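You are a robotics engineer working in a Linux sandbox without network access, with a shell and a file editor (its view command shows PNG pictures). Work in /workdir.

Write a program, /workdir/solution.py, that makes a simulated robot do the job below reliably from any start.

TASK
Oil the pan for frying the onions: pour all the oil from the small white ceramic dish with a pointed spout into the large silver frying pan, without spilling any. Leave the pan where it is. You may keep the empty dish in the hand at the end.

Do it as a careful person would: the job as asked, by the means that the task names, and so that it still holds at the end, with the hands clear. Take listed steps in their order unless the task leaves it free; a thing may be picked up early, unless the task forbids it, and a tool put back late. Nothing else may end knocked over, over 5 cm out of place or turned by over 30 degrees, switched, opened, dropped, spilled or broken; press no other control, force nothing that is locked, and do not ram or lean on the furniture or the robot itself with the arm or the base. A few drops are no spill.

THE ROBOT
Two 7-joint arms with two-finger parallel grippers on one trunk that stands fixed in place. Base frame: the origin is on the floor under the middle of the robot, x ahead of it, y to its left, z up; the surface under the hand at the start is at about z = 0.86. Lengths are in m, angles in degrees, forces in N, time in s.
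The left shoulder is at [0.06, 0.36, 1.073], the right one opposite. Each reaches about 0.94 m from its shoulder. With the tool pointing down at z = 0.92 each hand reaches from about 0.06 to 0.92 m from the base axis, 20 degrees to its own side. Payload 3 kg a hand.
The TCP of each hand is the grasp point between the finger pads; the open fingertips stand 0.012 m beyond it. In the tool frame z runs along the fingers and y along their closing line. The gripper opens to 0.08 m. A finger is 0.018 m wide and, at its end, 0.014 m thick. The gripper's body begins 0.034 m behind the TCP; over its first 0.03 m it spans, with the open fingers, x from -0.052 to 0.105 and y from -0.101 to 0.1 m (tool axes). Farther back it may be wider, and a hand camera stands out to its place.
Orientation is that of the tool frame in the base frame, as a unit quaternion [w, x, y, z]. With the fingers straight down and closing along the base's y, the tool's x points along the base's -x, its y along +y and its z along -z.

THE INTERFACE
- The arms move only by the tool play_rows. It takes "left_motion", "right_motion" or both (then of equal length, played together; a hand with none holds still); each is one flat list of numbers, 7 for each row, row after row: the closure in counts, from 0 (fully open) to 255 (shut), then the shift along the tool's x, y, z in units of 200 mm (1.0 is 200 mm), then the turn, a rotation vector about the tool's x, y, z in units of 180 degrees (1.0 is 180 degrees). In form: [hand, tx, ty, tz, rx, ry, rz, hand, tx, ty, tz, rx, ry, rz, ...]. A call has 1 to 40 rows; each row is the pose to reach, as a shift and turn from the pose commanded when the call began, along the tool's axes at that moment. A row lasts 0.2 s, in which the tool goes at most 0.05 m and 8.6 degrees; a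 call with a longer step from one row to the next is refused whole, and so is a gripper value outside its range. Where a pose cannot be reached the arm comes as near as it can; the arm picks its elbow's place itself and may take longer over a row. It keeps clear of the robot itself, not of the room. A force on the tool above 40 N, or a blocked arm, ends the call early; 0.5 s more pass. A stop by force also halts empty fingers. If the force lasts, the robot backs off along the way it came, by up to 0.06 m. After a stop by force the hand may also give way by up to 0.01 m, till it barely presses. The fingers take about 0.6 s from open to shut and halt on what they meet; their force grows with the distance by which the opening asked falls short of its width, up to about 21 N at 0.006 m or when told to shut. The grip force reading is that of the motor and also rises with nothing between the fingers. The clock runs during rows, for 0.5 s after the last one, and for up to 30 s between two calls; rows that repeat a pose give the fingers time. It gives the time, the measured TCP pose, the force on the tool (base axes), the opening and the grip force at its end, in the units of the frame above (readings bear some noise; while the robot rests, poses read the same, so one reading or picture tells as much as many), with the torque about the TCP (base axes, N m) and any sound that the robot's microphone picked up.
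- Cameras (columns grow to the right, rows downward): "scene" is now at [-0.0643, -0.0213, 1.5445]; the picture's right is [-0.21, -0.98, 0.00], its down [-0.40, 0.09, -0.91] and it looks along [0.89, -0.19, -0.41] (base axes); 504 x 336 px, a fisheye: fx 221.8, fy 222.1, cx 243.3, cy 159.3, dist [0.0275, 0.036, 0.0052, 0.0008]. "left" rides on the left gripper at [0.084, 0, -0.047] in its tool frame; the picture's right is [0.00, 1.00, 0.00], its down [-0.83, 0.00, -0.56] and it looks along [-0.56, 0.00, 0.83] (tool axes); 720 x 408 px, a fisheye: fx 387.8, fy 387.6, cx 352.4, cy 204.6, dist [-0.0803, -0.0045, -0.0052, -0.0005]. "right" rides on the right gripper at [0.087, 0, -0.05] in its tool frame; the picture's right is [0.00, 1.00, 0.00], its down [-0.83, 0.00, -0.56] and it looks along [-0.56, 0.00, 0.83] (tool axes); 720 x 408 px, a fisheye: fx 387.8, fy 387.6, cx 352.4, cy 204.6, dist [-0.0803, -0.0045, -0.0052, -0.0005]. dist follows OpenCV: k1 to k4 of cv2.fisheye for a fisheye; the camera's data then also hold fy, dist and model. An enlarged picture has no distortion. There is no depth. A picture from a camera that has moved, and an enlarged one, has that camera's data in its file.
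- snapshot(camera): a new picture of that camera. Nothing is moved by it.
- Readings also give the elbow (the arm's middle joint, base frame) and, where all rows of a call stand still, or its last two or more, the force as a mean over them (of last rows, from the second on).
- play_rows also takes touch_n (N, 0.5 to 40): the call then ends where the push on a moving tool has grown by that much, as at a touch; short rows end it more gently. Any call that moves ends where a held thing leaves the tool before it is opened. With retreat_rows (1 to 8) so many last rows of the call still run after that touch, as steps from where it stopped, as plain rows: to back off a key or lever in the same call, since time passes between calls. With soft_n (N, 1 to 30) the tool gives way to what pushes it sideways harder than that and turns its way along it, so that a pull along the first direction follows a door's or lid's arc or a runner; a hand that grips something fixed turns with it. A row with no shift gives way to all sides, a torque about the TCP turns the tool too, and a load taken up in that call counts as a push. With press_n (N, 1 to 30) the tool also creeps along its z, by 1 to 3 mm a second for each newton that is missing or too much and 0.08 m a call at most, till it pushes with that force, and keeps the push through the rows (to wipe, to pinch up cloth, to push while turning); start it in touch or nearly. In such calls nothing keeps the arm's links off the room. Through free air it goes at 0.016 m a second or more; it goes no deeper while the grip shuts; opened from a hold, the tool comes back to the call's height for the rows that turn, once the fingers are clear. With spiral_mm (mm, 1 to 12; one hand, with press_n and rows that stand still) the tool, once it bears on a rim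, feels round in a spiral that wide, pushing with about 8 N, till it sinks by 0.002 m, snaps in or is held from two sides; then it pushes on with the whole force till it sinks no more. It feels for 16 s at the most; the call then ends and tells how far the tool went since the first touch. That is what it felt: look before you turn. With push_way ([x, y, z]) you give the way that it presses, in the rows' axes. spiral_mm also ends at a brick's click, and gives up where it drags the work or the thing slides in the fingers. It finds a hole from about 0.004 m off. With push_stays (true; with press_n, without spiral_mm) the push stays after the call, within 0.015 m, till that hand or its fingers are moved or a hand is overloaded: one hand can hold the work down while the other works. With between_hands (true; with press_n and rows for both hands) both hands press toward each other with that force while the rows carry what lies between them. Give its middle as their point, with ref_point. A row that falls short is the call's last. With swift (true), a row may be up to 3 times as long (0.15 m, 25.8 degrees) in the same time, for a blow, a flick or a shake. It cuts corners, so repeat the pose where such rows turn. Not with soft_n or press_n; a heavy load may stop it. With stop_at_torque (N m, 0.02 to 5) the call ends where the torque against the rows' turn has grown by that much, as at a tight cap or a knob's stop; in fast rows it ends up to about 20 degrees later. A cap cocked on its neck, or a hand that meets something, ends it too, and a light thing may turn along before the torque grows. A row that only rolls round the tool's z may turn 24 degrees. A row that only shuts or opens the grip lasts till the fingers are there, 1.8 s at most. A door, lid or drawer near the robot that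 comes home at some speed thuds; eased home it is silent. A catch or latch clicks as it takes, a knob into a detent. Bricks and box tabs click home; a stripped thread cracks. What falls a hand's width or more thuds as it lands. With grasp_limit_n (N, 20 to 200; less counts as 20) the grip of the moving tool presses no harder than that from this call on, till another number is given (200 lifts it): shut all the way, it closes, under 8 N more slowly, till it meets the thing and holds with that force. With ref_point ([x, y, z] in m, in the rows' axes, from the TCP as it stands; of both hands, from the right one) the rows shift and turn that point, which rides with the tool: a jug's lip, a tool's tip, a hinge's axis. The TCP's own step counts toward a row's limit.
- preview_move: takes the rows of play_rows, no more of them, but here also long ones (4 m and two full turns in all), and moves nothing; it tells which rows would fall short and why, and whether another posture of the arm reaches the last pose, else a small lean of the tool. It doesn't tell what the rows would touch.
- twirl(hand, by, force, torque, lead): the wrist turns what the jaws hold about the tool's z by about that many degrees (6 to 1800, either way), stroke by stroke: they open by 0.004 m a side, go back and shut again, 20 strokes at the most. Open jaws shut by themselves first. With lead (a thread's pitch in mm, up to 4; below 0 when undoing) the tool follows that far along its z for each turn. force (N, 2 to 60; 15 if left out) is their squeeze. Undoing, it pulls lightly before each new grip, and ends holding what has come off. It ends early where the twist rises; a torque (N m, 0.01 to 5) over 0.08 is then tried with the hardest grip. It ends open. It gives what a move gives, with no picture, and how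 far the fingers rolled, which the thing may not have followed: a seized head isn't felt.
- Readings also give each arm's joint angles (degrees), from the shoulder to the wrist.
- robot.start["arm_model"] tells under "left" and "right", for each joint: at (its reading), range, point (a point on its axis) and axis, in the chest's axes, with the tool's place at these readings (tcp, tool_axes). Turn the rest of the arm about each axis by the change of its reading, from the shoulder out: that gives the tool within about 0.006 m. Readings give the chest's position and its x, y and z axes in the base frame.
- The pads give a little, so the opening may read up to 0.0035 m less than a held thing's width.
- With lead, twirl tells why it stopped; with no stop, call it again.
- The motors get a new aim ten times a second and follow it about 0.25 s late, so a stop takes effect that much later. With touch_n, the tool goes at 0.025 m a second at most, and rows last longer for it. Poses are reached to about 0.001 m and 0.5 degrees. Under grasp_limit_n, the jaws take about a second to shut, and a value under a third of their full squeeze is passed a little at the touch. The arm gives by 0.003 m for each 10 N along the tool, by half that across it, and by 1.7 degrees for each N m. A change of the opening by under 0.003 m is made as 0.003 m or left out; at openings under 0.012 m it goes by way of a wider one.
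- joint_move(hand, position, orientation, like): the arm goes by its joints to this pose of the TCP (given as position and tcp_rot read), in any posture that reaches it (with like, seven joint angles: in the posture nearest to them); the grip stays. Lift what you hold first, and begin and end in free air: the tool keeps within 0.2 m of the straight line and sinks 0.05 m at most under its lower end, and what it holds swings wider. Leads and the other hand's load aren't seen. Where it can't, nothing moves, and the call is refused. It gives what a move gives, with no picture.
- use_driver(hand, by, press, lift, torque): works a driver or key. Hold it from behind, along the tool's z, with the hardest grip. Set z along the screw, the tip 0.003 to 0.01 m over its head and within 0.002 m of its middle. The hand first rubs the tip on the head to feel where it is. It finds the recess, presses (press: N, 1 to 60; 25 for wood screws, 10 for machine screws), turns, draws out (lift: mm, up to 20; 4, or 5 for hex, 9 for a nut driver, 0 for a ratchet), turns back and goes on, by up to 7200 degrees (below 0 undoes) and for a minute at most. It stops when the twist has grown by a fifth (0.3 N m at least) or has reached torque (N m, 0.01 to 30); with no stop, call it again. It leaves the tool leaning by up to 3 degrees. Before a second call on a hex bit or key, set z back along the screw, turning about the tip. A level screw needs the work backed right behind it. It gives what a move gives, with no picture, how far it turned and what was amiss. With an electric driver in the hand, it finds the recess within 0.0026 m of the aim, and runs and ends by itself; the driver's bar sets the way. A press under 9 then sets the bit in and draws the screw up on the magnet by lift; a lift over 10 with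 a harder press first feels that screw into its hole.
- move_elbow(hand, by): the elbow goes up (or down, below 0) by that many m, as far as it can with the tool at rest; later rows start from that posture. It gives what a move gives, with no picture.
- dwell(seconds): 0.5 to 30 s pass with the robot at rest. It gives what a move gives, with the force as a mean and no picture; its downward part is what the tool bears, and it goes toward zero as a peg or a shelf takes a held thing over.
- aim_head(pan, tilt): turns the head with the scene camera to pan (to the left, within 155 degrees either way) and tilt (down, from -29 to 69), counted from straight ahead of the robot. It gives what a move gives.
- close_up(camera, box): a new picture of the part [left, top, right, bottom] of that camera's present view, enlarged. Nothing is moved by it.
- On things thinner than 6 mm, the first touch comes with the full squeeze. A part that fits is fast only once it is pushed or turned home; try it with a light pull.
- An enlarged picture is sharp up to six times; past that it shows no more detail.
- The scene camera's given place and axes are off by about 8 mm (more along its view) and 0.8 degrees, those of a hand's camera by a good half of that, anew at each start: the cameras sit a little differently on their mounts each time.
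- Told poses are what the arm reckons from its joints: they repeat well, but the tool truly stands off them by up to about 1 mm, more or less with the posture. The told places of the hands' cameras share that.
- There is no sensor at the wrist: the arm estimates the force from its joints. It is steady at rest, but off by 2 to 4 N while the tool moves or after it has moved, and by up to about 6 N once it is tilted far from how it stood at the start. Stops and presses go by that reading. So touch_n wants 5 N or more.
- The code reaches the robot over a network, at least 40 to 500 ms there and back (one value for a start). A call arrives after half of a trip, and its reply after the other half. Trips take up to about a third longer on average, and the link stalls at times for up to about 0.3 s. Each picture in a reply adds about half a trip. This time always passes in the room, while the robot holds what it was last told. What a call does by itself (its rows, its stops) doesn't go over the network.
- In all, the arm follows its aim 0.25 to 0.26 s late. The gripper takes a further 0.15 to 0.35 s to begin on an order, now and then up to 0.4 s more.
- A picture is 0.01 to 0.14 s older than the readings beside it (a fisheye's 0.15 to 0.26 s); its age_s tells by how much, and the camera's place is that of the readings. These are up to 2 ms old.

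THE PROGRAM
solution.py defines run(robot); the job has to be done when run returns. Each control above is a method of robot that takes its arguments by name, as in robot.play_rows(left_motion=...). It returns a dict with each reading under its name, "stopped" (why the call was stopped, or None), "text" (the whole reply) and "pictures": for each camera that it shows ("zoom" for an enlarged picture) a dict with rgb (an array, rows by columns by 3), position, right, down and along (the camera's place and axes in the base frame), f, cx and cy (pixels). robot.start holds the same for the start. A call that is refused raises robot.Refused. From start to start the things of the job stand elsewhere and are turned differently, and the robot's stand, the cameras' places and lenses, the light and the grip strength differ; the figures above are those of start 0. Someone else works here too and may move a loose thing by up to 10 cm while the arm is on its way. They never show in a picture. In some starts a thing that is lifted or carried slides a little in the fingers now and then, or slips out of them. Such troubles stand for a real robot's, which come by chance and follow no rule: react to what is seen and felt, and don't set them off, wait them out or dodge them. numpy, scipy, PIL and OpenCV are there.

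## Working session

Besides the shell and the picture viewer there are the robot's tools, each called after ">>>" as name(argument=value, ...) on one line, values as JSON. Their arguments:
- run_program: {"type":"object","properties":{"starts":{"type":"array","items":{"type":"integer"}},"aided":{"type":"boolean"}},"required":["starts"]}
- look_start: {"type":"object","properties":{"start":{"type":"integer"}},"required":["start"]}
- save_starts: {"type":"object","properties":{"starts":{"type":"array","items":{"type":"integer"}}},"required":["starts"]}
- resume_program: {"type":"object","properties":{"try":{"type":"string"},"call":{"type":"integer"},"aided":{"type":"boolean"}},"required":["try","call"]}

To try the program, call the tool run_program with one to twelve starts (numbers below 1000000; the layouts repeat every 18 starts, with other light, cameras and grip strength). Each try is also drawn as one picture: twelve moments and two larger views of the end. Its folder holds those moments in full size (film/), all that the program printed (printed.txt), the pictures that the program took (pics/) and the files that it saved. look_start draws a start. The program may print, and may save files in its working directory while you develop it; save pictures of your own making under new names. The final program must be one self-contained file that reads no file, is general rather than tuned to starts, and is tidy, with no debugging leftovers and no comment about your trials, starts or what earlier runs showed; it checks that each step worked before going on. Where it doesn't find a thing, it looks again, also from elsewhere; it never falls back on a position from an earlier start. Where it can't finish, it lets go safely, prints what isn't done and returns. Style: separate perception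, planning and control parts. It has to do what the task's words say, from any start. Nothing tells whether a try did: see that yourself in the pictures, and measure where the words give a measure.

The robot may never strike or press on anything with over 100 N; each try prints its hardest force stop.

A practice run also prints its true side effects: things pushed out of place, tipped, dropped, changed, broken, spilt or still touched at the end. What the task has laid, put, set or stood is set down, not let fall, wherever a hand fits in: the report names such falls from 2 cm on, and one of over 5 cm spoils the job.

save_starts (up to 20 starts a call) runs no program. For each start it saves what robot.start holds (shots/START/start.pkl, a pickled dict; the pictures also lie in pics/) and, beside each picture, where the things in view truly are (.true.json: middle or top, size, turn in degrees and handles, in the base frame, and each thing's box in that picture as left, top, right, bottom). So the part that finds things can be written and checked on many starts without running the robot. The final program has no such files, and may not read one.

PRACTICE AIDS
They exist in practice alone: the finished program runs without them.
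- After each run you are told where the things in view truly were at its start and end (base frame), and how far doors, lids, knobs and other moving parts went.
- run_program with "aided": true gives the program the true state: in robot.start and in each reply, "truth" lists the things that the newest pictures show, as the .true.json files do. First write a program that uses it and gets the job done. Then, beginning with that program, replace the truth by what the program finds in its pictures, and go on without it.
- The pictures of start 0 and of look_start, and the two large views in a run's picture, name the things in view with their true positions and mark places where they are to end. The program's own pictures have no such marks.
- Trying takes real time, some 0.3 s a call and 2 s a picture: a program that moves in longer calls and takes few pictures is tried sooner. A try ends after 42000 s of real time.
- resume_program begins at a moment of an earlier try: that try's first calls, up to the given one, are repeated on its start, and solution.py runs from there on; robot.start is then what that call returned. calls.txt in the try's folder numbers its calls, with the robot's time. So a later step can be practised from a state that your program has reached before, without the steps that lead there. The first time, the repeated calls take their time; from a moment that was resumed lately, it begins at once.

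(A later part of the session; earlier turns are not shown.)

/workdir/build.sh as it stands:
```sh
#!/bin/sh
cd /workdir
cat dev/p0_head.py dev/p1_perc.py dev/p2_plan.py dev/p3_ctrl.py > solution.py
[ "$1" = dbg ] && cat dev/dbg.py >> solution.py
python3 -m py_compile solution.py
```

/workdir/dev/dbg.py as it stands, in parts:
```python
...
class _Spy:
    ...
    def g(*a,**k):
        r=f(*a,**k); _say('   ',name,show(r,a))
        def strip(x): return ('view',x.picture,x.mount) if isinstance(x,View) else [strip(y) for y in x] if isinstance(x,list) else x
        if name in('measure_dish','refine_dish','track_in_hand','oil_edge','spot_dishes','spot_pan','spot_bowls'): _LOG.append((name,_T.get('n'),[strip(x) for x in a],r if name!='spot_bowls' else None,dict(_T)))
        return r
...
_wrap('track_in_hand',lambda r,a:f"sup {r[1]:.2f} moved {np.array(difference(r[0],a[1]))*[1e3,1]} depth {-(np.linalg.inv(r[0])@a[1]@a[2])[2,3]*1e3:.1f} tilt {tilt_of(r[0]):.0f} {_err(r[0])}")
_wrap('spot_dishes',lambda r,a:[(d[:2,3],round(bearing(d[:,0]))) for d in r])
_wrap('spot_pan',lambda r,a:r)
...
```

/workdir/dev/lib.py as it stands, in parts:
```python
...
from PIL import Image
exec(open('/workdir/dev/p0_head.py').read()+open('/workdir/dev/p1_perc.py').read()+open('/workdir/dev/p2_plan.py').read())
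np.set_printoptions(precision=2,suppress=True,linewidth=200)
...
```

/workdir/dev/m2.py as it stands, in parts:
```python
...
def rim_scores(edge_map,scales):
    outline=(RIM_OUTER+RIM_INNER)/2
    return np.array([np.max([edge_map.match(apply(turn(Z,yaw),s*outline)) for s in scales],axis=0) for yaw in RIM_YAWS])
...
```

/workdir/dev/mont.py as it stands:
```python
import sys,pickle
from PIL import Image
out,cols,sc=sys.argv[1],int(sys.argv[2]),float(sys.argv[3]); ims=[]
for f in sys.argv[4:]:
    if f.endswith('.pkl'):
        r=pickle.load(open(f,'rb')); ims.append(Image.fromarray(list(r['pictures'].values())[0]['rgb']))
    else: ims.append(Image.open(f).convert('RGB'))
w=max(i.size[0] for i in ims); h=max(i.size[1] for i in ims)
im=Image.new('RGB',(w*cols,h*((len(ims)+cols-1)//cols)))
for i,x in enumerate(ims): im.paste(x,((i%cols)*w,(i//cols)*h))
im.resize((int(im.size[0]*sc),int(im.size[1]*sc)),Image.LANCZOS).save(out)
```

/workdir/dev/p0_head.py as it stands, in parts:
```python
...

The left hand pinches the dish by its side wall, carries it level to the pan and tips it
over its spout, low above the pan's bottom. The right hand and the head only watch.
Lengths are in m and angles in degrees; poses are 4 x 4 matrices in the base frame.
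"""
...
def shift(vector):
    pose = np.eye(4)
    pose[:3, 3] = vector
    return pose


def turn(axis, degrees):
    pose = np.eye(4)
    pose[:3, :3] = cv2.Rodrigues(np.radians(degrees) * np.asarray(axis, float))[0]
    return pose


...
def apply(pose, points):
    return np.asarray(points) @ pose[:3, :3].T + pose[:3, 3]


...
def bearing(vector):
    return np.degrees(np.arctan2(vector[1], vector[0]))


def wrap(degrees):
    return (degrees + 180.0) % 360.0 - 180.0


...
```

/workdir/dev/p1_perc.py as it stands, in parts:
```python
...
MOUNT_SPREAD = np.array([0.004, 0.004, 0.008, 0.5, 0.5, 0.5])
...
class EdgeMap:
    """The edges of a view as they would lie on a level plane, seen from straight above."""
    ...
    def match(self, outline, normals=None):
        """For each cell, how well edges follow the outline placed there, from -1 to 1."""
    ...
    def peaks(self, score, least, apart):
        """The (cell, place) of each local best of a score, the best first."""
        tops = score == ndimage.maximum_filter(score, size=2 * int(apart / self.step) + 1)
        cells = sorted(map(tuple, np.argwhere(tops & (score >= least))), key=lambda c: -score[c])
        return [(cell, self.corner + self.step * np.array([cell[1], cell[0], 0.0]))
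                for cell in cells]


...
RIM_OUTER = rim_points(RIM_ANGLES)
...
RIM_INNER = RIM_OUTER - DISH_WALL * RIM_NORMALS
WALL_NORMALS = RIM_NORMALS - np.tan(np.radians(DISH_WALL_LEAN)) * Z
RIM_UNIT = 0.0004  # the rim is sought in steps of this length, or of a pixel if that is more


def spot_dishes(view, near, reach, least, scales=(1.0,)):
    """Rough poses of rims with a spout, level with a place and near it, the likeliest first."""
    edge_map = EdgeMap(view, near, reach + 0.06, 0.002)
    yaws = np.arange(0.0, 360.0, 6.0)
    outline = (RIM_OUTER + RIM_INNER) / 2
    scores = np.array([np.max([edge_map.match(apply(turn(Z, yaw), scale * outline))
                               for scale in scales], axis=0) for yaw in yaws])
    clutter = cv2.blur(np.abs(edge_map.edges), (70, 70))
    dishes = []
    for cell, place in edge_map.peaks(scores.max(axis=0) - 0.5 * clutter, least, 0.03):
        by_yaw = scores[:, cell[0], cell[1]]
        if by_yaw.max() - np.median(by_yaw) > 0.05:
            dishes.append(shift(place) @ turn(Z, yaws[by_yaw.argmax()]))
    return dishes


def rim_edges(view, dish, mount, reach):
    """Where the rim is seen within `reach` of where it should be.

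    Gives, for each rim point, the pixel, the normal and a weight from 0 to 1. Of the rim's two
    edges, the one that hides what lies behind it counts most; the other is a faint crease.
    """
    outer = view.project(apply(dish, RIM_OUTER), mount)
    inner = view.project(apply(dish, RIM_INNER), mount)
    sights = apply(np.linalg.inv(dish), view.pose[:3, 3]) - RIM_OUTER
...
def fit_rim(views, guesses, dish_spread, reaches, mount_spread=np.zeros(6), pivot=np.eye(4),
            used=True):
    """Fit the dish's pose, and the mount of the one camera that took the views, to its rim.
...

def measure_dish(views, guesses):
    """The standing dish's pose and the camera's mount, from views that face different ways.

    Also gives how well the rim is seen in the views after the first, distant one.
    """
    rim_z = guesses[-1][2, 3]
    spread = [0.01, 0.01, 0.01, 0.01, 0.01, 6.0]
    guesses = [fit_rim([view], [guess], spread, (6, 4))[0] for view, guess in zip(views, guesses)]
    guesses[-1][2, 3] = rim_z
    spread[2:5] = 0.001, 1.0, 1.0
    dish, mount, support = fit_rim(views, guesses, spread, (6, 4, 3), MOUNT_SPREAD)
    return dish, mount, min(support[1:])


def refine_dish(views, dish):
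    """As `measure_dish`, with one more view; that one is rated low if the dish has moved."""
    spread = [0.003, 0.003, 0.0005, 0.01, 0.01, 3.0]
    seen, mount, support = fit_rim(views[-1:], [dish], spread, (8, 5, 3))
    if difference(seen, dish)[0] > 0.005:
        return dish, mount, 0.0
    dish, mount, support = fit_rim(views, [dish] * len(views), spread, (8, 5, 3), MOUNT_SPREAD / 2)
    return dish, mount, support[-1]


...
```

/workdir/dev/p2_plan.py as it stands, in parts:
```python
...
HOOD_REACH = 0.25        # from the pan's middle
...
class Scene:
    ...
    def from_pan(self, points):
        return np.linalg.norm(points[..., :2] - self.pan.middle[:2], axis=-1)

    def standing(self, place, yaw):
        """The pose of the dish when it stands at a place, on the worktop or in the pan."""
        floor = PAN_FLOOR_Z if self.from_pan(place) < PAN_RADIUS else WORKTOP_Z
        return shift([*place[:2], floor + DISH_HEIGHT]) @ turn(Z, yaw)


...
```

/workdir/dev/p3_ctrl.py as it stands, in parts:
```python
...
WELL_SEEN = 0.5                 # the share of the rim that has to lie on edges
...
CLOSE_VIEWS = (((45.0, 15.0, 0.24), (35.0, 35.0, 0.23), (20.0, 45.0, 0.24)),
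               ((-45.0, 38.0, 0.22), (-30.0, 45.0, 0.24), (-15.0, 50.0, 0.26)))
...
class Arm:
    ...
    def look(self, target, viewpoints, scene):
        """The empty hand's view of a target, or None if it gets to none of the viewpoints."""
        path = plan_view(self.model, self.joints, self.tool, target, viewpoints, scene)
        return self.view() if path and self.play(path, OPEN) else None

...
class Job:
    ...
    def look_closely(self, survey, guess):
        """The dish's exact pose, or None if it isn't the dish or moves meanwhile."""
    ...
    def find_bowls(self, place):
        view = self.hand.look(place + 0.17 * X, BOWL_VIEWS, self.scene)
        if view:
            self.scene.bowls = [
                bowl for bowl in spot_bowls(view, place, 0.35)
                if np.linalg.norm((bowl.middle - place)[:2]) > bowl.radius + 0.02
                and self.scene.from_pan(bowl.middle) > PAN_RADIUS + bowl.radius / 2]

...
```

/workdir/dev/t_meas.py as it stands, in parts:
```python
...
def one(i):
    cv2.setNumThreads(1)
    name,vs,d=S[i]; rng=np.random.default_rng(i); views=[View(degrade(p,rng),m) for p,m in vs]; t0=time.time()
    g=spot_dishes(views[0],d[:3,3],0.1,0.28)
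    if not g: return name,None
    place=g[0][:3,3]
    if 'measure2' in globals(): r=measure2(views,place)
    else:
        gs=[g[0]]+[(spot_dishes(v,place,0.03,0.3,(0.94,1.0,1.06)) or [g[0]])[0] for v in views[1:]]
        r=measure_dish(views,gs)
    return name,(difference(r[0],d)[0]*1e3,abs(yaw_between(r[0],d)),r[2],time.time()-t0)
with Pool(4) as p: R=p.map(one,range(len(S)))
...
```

```bash
cd /workdir && cat dev/p3_ctrl.py
```

```text
# ----------------------------------------------------------------------------------------
# Control
# ----------------------------------------------------------------------------------------

OPEN, AJAR, SHUT = 0, 160, 255  # closures; ajar is 0.03 m open
WALL_OPENING = (0.0015, 0.010)  # what the gripper reads with the dish's wall in it
WELL_SEEN = 0.5                 # the share of the rim that has to lie on edges
PARTLY_SEEN = 0.38              # the same with the fingers and their shadow on it
OIL_SEEN = 0.09                 # the step in colour at the edge of the oil
MOST_SINK = 0.007               # of the dish in the fingers, before it is gripped anew
DRAIN_ROWS = 14
ATTEMPTS = 8
REGRIPS = 3

MAKING_WAY = shift([0.38, -0.45, 1.18]) @ TOOL_DOWN  # the right hand, out of the head's sight
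HEAD_AIMS = ((0.0, 40.0), (-25.0, 40.0), (25.0, 40.0))
SEARCH_OFFSETS = ((0.47, 0.0), (0.47, -0.22), (0.47, 0.22), (0.59, 0.0))  # from the left shoulder

# Viewpoints: the bearing from the line shoulder to target, the slant, and the distance.
# Each list goes from the best view to the one that is easiest to reach.
WATCH_VIEWS = ((-72.0, 57.0, 0.48), (-40.0, 57.0, 0.48), (0.0, 57.0, 0.48))
WIDE_VIEWS = ((0.0, 15.0, 0.42), (0.0, 35.0, 0.40))
NEAR_VIEWS = ((0.0, 25.0, 0.30), (0.0, 40.0, 0.30), (0.0, 50.0, 0.32))
BOWL_VIEWS = ((0.0, 34.0, 0.48), (0.0, 45.0, 0.50))
CLOSE_VIEWS = (((45.0, 15.0, 0.24), (35.0, 35.0, 0.23), (20.0, 45.0, 0.24)),
               ((-45.0, 38.0, 0.22), (-30.0, 45.0, 0.24), (-15.0, 50.0, 0.26)))


class Halt(Exception):
    """The job can't go on; the message says why."""


    """The dish stands free again, or has moved, and has to be found and taken anew."""


class Arm:
    """One arm's controls, in terms of poses, with its newest readings and its camera."""

    def __init__(self, robot, name):
        self.robot, self.name = robot, name
        self.model = Kinematics(robot.start, name)
        self.readings = robot.start
        self.closure = OPEN
        self.mount = np.zeros(6)

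    @property
    def tool(self):
        w, x, y, z = self.readings[f"{self.name}_tcp_rot"]
        pose = shift(self.readings[f"{self.name}_position"])
        pose[:3, :3] = Rotation.from_quat([x, y, z, w]).as_matrix()
        return pose

    @property
    def joints(self):
        return np.array(self.readings[f"{self.name}_joint angles"])

    @property
    def opening(self):
        return self.readings[f"{self.name}_grip_width"]

    def view(self):
        return View(self.robot.snapshot(camera=self.name)["pictures"][self.name], self.mount)

    def rows(self, path):
        back = np.linalg.inv(self.tool)
        steps = [back @ pose for pose in path]
        return [float(number) for step in steps for number in
                (self.closure, *step[:3, 3] / 0.2, *rotation_vector(step) / 180.0)]

    def play(self, path, closure=None, **options):
        """Follow the tool poses, a row each; tells whether the tool came to the last one."""
        self.closure = self.closure if closure is None else closure
        path = short_steps(self.tool, path)
        for first in range(0, len(path), 40):
            part = path[first:first + 40]
            motion = {f"{self.name}_motion": self.rows(part)}
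            self.readings = self.robot.play_rows(**motion, **options)
            distance, angle = difference(self.tool, part[-1])
            if self.readings["stopped"] or distance > 0.008 or angle > 3.0:
                return False
        return True

    def go(self, pose, step=0.04, **options):
        return self.play(glide(self.tool, pose, step=step), **options)

    def grip(self, closure):
        self.play([self.tool] * 4, closure)

    def look(self, target, viewpoints, scene):
        """The empty hand's view of a target, or None if it gets to none of the viewpoints."""
        path = plan_view(self.model, self.joints, self.tool, target, viewpoints, scene)
        return self.view() if path and self.play(path, OPEN) else None

    def withdraw(self):
        """Open the empty hand and take it straight up, clear of everything."""
        if self.closure == SHUT:
            self.grip(AJAR)
        rise = CLEAR_Z - apply(self.tool, np.vstack([HAND_POINTS, np.zeros(3)]))[:, 2].min()
        if rise > 0.0:
            self.go(shift(rise * Z) @ self.tool, step=0.025)


class Job:
    def __init__(self, robot):
        self.robot = robot
        self.left, self.right = Arm(robot, "left"), Arm(robot, "right")
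        self.hand, self.watcher = self.left, self.right
        self.scene = None
        self.pan_seen = None    # where the watching hand's camera last saw the pan
        self.views = []         # of the dish where it now stands
        self.last_place = None  # of the dish
        self.home = None        # where the dish last stood on the worktop
        self.grasp = None       # the tool's pose in the dish's frame, while it is held
        self.regrips = 0
        self.poured = False

    def do(self):
        self.find_pan()
        for _ in range(ATTEMPTS):
            try:
                self.pick(self.find_dish())
                if not self.poured:
                    self.pour(self.bring())
                self.hold_clear()
                return
            except Again as reason:
                print(f"Starting again: {reason}.")
                self.hand.withdraw()
        raise Halt("the dish could not be taken and kept in the hand")

    # Finding the pan

    def head_view(self):
        return View(self.robot.snapshot(camera="scene")["pictures"]["scene"])

    def find_pan(self):
        if not self.right.go(MAKING_WAY):
            raise Halt("the right arm could not make way")
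        for pan, tilt in HEAD_AIMS:
            self.robot.aim_head(pan=pan, tilt=tilt)
            overview = self.head_view()
            middle = spot_pan(overview, 0.6 * heading(pan), 0.45)
            if middle is None:
                middle = spot_pan(self.right.view(), 0.6 * heading(pan), 0.45)
            if middle is None:
                continue
            self.scene = Scene(Pan(middle, 0.0))
            side_view = self.watch_pan()
            if self.pan_seen is not None:
                agree = np.linalg.norm(self.pan_seen - middle) < 0.04
                middle = (middle + self.pan_seen) / 2 if agree else self.pan_seen
                views = [overview, side_view] if agree else [side_view]
                self.scene.pan = Pan(middle, handle_bearing(views, middle))
                return
        raise Halt("the pan was not found")

    def watch_pan(self):
        """Post the idle hand beside the pan, with its camera on it; gives that view."""
        view = self.watcher.look(self.scene.pan.middle, WATCH_VIEWS, self.scene)
        if view is None:
            raise Halt(f"the {self.watcher.name} arm could not get beside the pan")
        self.pan_seen = spot_pan(view, self.scene.pan.middle, 0.15)
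        return view

    def pan_has_moved(self):
        """Look at the pan again, and follow it if someone has shifted it."""
        middle = self.scene.pan.middle
        for camera, before, tolerance in ((self.watcher.view, self.pan_seen, 0.012),
                                          (self.hand.view, middle, 0.03),
                                          (self.head_view, middle, 0.04)):
            view = camera()
            seen = spot_pan(view, middle, 0.16)
            if seen is None or before is None:
                continue
            change = seen - before
            if np.linalg.norm(change) < tolerance:
                return False
            self.pan_seen = None if self.pan_seen is None else self.pan_seen + change
            handle = handle_bearing([view, self.head_view()], middle + change)
            self.scene.pan = Pan(middle + change, handle)
            return True
        raise Halt("the pan is no longer to be seen")

    # Finding the dish

    def use_nearer_hand(self, place):
        mine, other = (np.linalg.norm(place - arm.model.shoulder)
                       for arm in (self.hand, self.watcher))
        if other < mine:
            self.hand, self.watcher = self.watcher, self.hand
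            self.watch_pan()

    def find_dish(self):
        """Look where the dish last was, then over the worktop and into the pan; and again."""
        searches = [(self.left.model.shoulder + [*offset, 0.0], WIDE_VIEWS, 0.33)
                    for offset in SEARCH_OFFSETS]
        searches.append((self.scene.pan.middle, NEAR_VIEWS, 0.2))
        if self.last_place is not None:
            searches.insert(0, (self.last_place, NEAR_VIEWS, 0.2))
        for least in (0.42, 0.28):
            for place, viewpoints, reach in searches[:1] + searches:
                place = self.scene.standing(place, 0.0)[:3, 3]
                self.use_nearer_hand(place)
                survey = self.hand.look(place, viewpoints, self.scene)
                for guess in spot_dishes(survey, place, reach, least)[:2] if survey else []:
                    dish = self.look_closely(survey, guess)
                    if dish is not None:
                        return dish
        raise Halt("the dish was not found standing upright")

    def look_closely(self, survey, guess):
        """The dish's exact pose, or None if it isn't the dish or moves meanwhile."""
        place = self.scene.standing(guess[:3, 3], 0.0)[:3, 3]
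        if self.scene.from_pan(place) > HOOD_REACH:
            self.find_bowls(place)
        views, guesses = [survey], [guess]
        for viewpoints in CLOSE_VIEWS:
            view = self.hand.look(place, viewpoints, self.scene)
            found = view and spot_dishes(view, place, 0.03, 0.3, (0.94, 1.0, 1.06))
            if not found or difference(found[0], guess)[0] > 0.03:
                return None
            views.append(view)
            guesses.append(found[0])
        dish, mount, support = measure_dish(views, guesses)
        if support < WELL_SEEN or np.any(np.abs(mount) > 4 * MOUNT_SPREAD):
            return None
        self.hand.mount, self.views, self.last_place = mount, views, dish[:3, 3]
        return dish

    def find_bowls(self, place):
        view = self.hand.look(place + 0.17 * X, BOWL_VIEWS, self.scene)
        if view:
            self.scene.bowls = [
                bowl for bowl in spot_bowls(view, place, 0.35)
                if np.linalg.norm((bowl.middle - place)[:2]) > bowl.radius + 0.02
                and self.scene.from_pan(bowl.middle) > PAN_RADIUS + bowl.radius / 2]

    # Taking the dish

    def pick(self, dish):
        hand = self.hand
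        self.pan_has_moved()
        pinch = plan_pinch(hand.model, hand.joints, hand.tool, dish, self.scene)
        if pinch is None:
            raise Halt("the hand has no way to take the dish and pour from it")
        if not hand.play(pinch.approach, AJAR):
            raise Again("the hand did not get over the dish")
        for back in (LAST_LOOK, 0.0):
            dish = self.confirm(dish, WELL_SEEN)
            if not hand.go(dish @ pinch.closing @ shift(-back * Z), step=0.015):
                raise Again("the fingers did not get round the dish's wall")
        dish = self.confirm(dish, PARTLY_SEEN)
        hand.grip(SHUT)
        if not WALL_OPENING[0] < hand.opening < WALL_OPENING[1]:
            raise Again("the fingers did not close on the dish's wall")
        self.grasp = pinch.holding
        if self.scene.from_pan(dish[:3, 3]) > PAN_RADIUS:
            self.home = dish

    def confirm(self, dish, least):
        self.views.append(self.hand.view())
        dish, mount, support = refine_dish(self.views, dish)
        if support < least:
            raise Again("the dish is no longer where it was")
        self.hand.mount = mount
        return dish

    # Holding the dish

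    def held(self):
        return self.hand.tool @ np.linalg.inv(self.grasp)

    def move_dish(self, poses):
        """Lead the held dish through the poses; gives the view of how it sits in the hand then."""
        arrived = self.hand.play([pose @ self.grasp for pose in poses])
        self.last_place = self.held()[:3, 3]
        if self.hand.opening < WALL_OPENING[0]:
            self.grasp = None
            raise Again("the dish slipped out of the fingers")
        view = self.hand.view()
        dish, support = track_in_hand(view, self.held(), self.grasp)
        distance, angle = difference(dish, self.held())
        if support > WELL_SEEN and (distance > 0.002 or angle > 2.5):
            self.grasp = np.linalg.inv(dish) @ self.hand.tool
        if not arrived:
            raise Halt("the arm was stopped with the dish in its hand")
        return view

    def carry(self, poses):
        self.move_dish(glide(self.held(), poses[0], step=0.012) + poses[1:])

    def check_grip(self):
        if self.grasp[2, 3] > MOST_SINK - GRASP_DEPTH and self.regrips < REGRIPS:
            self.regrips += 1
            self.set_down()
            raise Again("the dish slid in the fingers and was set down for a better grip")

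    def bring(self):
        """Take the dish into the pan, still level; gives the spot to pour on."""
        self.pan_has_moved()
        for _ in range(ATTEMPTS):
            transport = plan_transport(
                self.hand.model, self.hand.joints, self.held(), self.grasp, self.scene)
            if transport is None:
                self.set_down()
                raise Again("the arm had no way to pour with that grip")
            for leg in transport.legs:
                self.carry(leg)
                if self.pan_has_moved():
                    break
                self.check_grip()
            else:
                return transport.spot
        raise Halt("the pan does not stay in place")

    def pour(self, spot):
        """Tip the dish, let it drain and tip it back, till no oil is seen in it."""
        self.move_dish(lowering_path(self.held(), spot, self.grasp, self.scene))
        for _ in range(3):
            sweep = sweep_path(self.held(), spot, self.grasp, self.scene)
            self.move_dish(sweep + sweep[-1:] * DRAIN_ROWS)
            drained = tilt_of(self.held()) > POUR_TILT - 10.0
            view = self.move_dish(lowering_path(self.held(), spot, self.grasp, self.scene))
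            self.poured = drained and oil_edge(view, self.held()) < OIL_SEEN
            if self.poured:
                return
        raise Halt("oil stays in the dish")

    def hold_clear(self):
        self.move_dish(plan_righting(
            self.hand.model, self.hand.joints, self.held(), self.grasp, self.scene))

    # Letting go

    def way_to_stand(self, to_stay):
        """Poses that take the dish over where it came from, or over the pan if that is handier."""
        arm, joints, dish = self.hand.model, self.hand.joints, self.held()
        over_home = self.home is not None and np.linalg.norm((dish - self.home)[:2, 3]) < 0.02
        if over_home and room_for_hand(dish, self.grasp, self.scene) > LEAST_GAP:
            return []
        path = None
        if self.home is not None:
            path = plan_return(arm, joints, dish, self.home, self.grasp, self.scene)
        over_pan = self.scene.from_pan(dish[:3, 3]) < PAN_RADIUS
        if path is None or (over_pan and not to_stay):
            path = plan_stand_in_pan(arm, joints, dish, self.grasp, self.scene) or path
        if path is None:
            raise Halt("the arm has no way to set the dish down")
        return path

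    def set_down(self, to_stay=False):
        if tilt_of(self.held()) > READY_TILT:
            self.hold_clear()
        path = self.way_to_stand(to_stay)
        if path:
            self.carry(path)
        dish = self.scene.standing(self.held()[:3, 3], bearing(self.held()[:3, 0]))
        self.hand.go(dish @ self.grasp, step=0.005, touch_n=6.0)
        self.hand.grip(AJAR)
        self.grasp = None

    def let_go(self):
        """Put a dish with oil in it back and take the hand away; an empty one may stay in it."""
        try:
            if self.grasp is not None and not self.poured:
                self.set_down(to_stay=True)
        except (Halt, Again, self.robot.Refused) as trouble:
            print(f"The dish could not be put back: {trouble}.")
        if self.grasp is None:
            self.hand.withdraw()


def run(robot):
    job = Job(robot)
    try:
        job.do()
        print(f"Done: the oil is in the pan, and the empty dish is in the {job.hand.name} hand.")
    except (Halt, robot.Refused) as reason:
        missing = "the empty dish is not held clear" if job.poured else "the oil is not all poured"
        print(f"Not done: {missing}, because {reason}.")
        job.let_go()
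```

```bash
cd /workdir && cp -r dev dev_bak_020 && python3 - <<'E'
import re
p=open('dev/p1_perc.py').read()
old=p[p.index('def spot_dishes('):p.index('def rim_edges(')]
new='''def rim_scores(edge_map, scales):
    """For each yaw and each cell, how well edges follow the dish's rim placed there."""
    outline = (RIM_OUTER + RIM_INNER) / 2
    return np.array([np.max([edge_map.match(apply(turn(Z, yaw), scale * outline))
                             for scale in scales], axis=0) for yaw in RIM_YAWS])


def spot_dishes(view, near, reach, least, scales=(1.0,)):
    """Rough places of rims with a spout, level with a place and near it, the likeliest first."""
    edge_map = EdgeMap(view, near, reach + 0.06, 0.002)
    scores = rim_scores(edge_map, scales)
    best = scores.max(axis=0)
    clutter = cv2.blur(np.abs(edge_map.edges), (70, 70))
    return [place for cell, place in edge_map.peaks(best - 0.5 * clutter, least, 0.03)
            if best[cell] - np.median(scores[:, cell[0], cell[1]]) > 0.05]


'''
p=p.replace(old,new)
p=p.replace('''RIM_UNIT = 0.0004  # the rim is sought in steps of this length, or of a pixel if that is more
''','''RIM_UNIT = 0.0004  # the rim is sought in steps of this length, or of a pixel if that is more
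RIM_YAWS = np.arange(0.0, 360.0, 6.0)
NEAR_SCALES = (0.96, 1.0, 1.04)  # of the rim in a near view, while the mount is not yet known
''')
old=p[p.index('def measure_dish('):p.index('def refine_dish(')]
new='''def measure_dish(views, place):
    """The standing dish's pose and the camera's mount, from views that face different ways.

    The rim also bulges opposite the spout, so the two likeliest bearings are both fitted.
    Also gives how well the rim is seen in the views after the first, distant one.
    """
    edge_maps = [EdgeMap(view, place, 0.085, 0.002) for view in views]
    scores = [rim_scores(edge_map, NEAR_SCALES) for edge_map in edge_maps]
    by_yaw = sum(score.max(axis=(1, 2)) for score in scores)
    elsewhere = np.abs(wrap(RIM_YAWS - RIM_YAWS[by_yaw.argmax()])) > 60.0
    fits = []
    for index in (by_yaw.argmax(), np.where(elsewhere, by_yaw, -np.inf).argmax()):
        rough = [shift(edge_map.peaks(score[index], -1.0, 0.05)[0][1]) @ turn(Z, RIM_YAWS[index])
                 for edge_map, score in zip(edge_maps, scores)]
        fine = [fit_rim([view], [guess], [0.01, 0.01, 0.01, 0.01, 0.01, 6.0], (6, 4))[0]
                for view, guess in zip(views, rough)]
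        fine[-1][2, 3] = place[2]
        fits += [fit_rim(views, guesses, [0.01, 0.01, 0.001, 1.0, 1.0, 6.0], (6, 4, 3),
                         MOUNT_SPREAD) for guesses in (fine, rough)]
    dish, mount, support = max(fits, key=lambda fit: sum(fit[2]))
    return dish, mount, min(support[1:])


'''
p=p.replace(old,new)
open('dev/p1_perc.py','w').write(p)

c=open('dev/p3_ctrl.py').read()
old=c[c.index('    def look_closely('):c.index('        if support < WELL_SEEN or np.any')]
new='''    def look_closely(self, survey, guess):
        """The dish's exact pose, or None if it isn't the dish or moves meanwhile."""
        place = self.scene.standing(guess, 0.0)[:3, 3]
        if self.scene.from_pan(place) > HOOD_REACH:
            self.find_bowls(place)
        views = [survey]
        for viewpoints in CLOSE_VIEWS:
            view = self.hand.look(place, viewpoints, self.scene)
            found = view and spot_dishes(view, place, 0.03, 0.3, NEAR_SCALES)
            if not found or np.linalg.norm(found[0] - place) > 0.03:
                return None
            views.append(view)
        dish, mount, support = measure_dish(views, place)
'''
c=c.replace(old,new)
open('dev/p3_ctrl.py','w').write(c)

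h=open('dev/p0_head.py').read()
h=h.replace('''The left hand pinches the dish by its side wall, carries it level to the pan and tips it
over its spout, low above the pan's bottom. The right hand and the head only watch.
''','''The nearer hand pinches the dish by its side wall, carries it level to the pan and tips it
over its spout, low above the pan's bottom. The other hand and the head watch the pan.
''')
open('dev/p0_head.py','w').write(h)

d=open('dev/dbg.py').read()
d=d.replace("[(d[:2,3],round(bearing(d[:,0]))) for d in r]","[d[:2] for d in r]")
open('dev/dbg.py','w').write(d)

t=open('dev/t_meas.py').read()
old=t[t.index("    place=g[0][:3,3]"):t.index("    return name,(difference")]
t=t.replace(old,"""    place=g[0]
    for v in views[1:]:
        f=spot_dishes(v,place,0.03,0.3,NEAR_SCALES)
        if not f or np.linalg.norm(f[0]-place)>0.03: print('   early out',name,f and np.linalg.norm(f[0]-place))
    r=measure_dish(views,place)
""")
open('dev/t_meas.py','w').write(t)
E
cat dev/lib.py; ./build.sh; cd dev && for l in 0 1; do python3 t_meas.py $l; done
```

```text
import pickle,sys,numpy as np,cv2
from PIL import Image
exec(open('/workdir/dev/p0_head.py').read()+open('/workdir/dev/p1_perc.py').read()+open('/workdir/dev/p2_plan.py').read())
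np.set_printoptions(precision=2,suppress=True,linewidth=200)
def un(x): return View(x[1],x[2]) if isinstance(x,tuple) and len(x)==3 and isinstance(x[0],str) else [un(y) for y in x] if isinstance(x,list) else x
def load(run): return [(n,c,[un(x) for x in a],r,T) for n,c,a,r,T in pickle.load(open(f'/workdir/runs/{run}/log.pkl','rb'))]
def true_dish(T):
    t=T['oil dish']; return shift(t['centre'])@turn(Z,t['yaw'])@shift([-0.005,0,0.02])
def draw(view,dish,mount=None,s=2,crop=True,extra=None):
    im=cv2.resize(np.asarray(view.picture['rgb']).astype(np.uint8),None,fx=s,fy=s,interpolation=cv2.INTER_CUBIC)
    for o,c in ((RIM_OUTER,(255,0,0)),(RIM_INNER,(0,0,255))):
        p=(view.project(apply(dish,o),mount)+0.5)*s-0.5
        for q in p: cv2.circle(im,tuple(int(v*8) for v in q),8,c,-1,shift=3)
    if extra is not None:
        for q in (view.project(apply(dish,extra),mount)+0.5)*s-0.5: cv2.circle(im,tuple(int(v*8) for v in q),8,(0,200,0),-1,shift=3)
    if crop:
        c=p.mean(0); r=np.ptp(p,axis=0).max()*0.65
        M=np.array([[600/(2*r),0,300-c[0]*600/(2*r)],[0,600/(2*r),300-c[1]*600/(2*r)]])
        im=cv2.warpAffine(im,M,(600,600))
    return im
def sheet(ims,cols,out):
    while len(ims)%cols: ims=ims+[ims[0]*0]
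    Image.fromarray(np.vstack([np.hstack(ims[i:i+cols]) for i in range(0,len(ims),cols)])).save(out)
level 0.0 n 58 / 58 err med/max 0.7 2.1 sup [0.79 0.81 0.81 0.82 0.82] med 0.9 t 3.3
level 1.0 n 58 / 58 err med/max 0.8 3.5 sup [0.54 0.57 0.58 0.59 0.64] med 0.86 t 3.4
    020_start118 [  3.52 163.79   0.58   3.52]
```

```bash
cd /workdir && ./build.sh && awk 'length>100{print FILENAME": "FNR": "length}' solution.py; python3 - <<'E'
import ast,re
s=open('solution.py').read(); t=ast.parse(s)
names=set()
for n in ast.walk(t):
    if isinstance(n,(ast.FunctionDef,ast.ClassDef)): names.add(n.name)
    if isinstance(n,ast.Name) and isinstance(n.ctx,ast.Store): names.add(n.id)
    if isinstance(n,ast.Attribute) and isinstance(n.ctx,ast.Store): names.add(n.attr)
    if isinstance(n,(ast.Import,ast.ImportFrom)): names|={a.asname or a.name for a in n.names}
for n in sorted(names):
    if len(re.findall(r'\b'+re.escape(n)+r'\b',s))<2: print('unused',n)
# unused locals
for f in ast.walk(t):
    if isinstance(f,ast.FunctionDef):
        st={n.id for n in ast.walk(f) if isinstance(n,ast.Name) and isinstance(n.ctx,ast.Store)}|{a.arg for a in f.args.args}
        ld={n.id for n in ast.walk(f) if isinstance(n,ast.Name) and isinstance(n.ctx,ast.Load)}
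        for n in st-ld-{'_','self'}: print('unused local',f.name,n)
E
grep -n "open(\|truth\|pickle\|print(" solution.py; wc -l solution.py; cat dev/ends.sh; cat dev/show.sh
```

```text
unused run
940:                print(f"Starting again: {reason}.")
1180:            print(f"The dish could not be put back: {trouble}.")
1189:        print(f"Done: the oil is in the pan, and the empty dish is in the {job.hand.name} hand.")
1192:        print(f"Not done: {missing}, because {reason}.")
1193 solution.py
#!/bin/sh
# last picture of the working hand in each try of a batch
cd /workdir
python3 dev/mont.py /tmp/m.png 3 0.62 $(for r in runs/$1_start*; do ls $r/pics/*left.png $r/pics/*right.png | sort | tail -1; done)
#!/bin/sh
# compact view of a run's debug log
grep -v -E "^#[0-9]+ t=[0-9.]+ (left|right) rows=[0-9]+ p=[^]]*\] w=0\.0(8|7|3|29)[0-9]* q=[^]]*\] *$" /workdir/runs/$1/dbg.txt | sed -E 's/array//g; s/ +/ /g; s/ mount \[[^]]*\]( \[[^]]*\])?//; s/the commanded pose.*//' | cut -c1-${2:-130}
```

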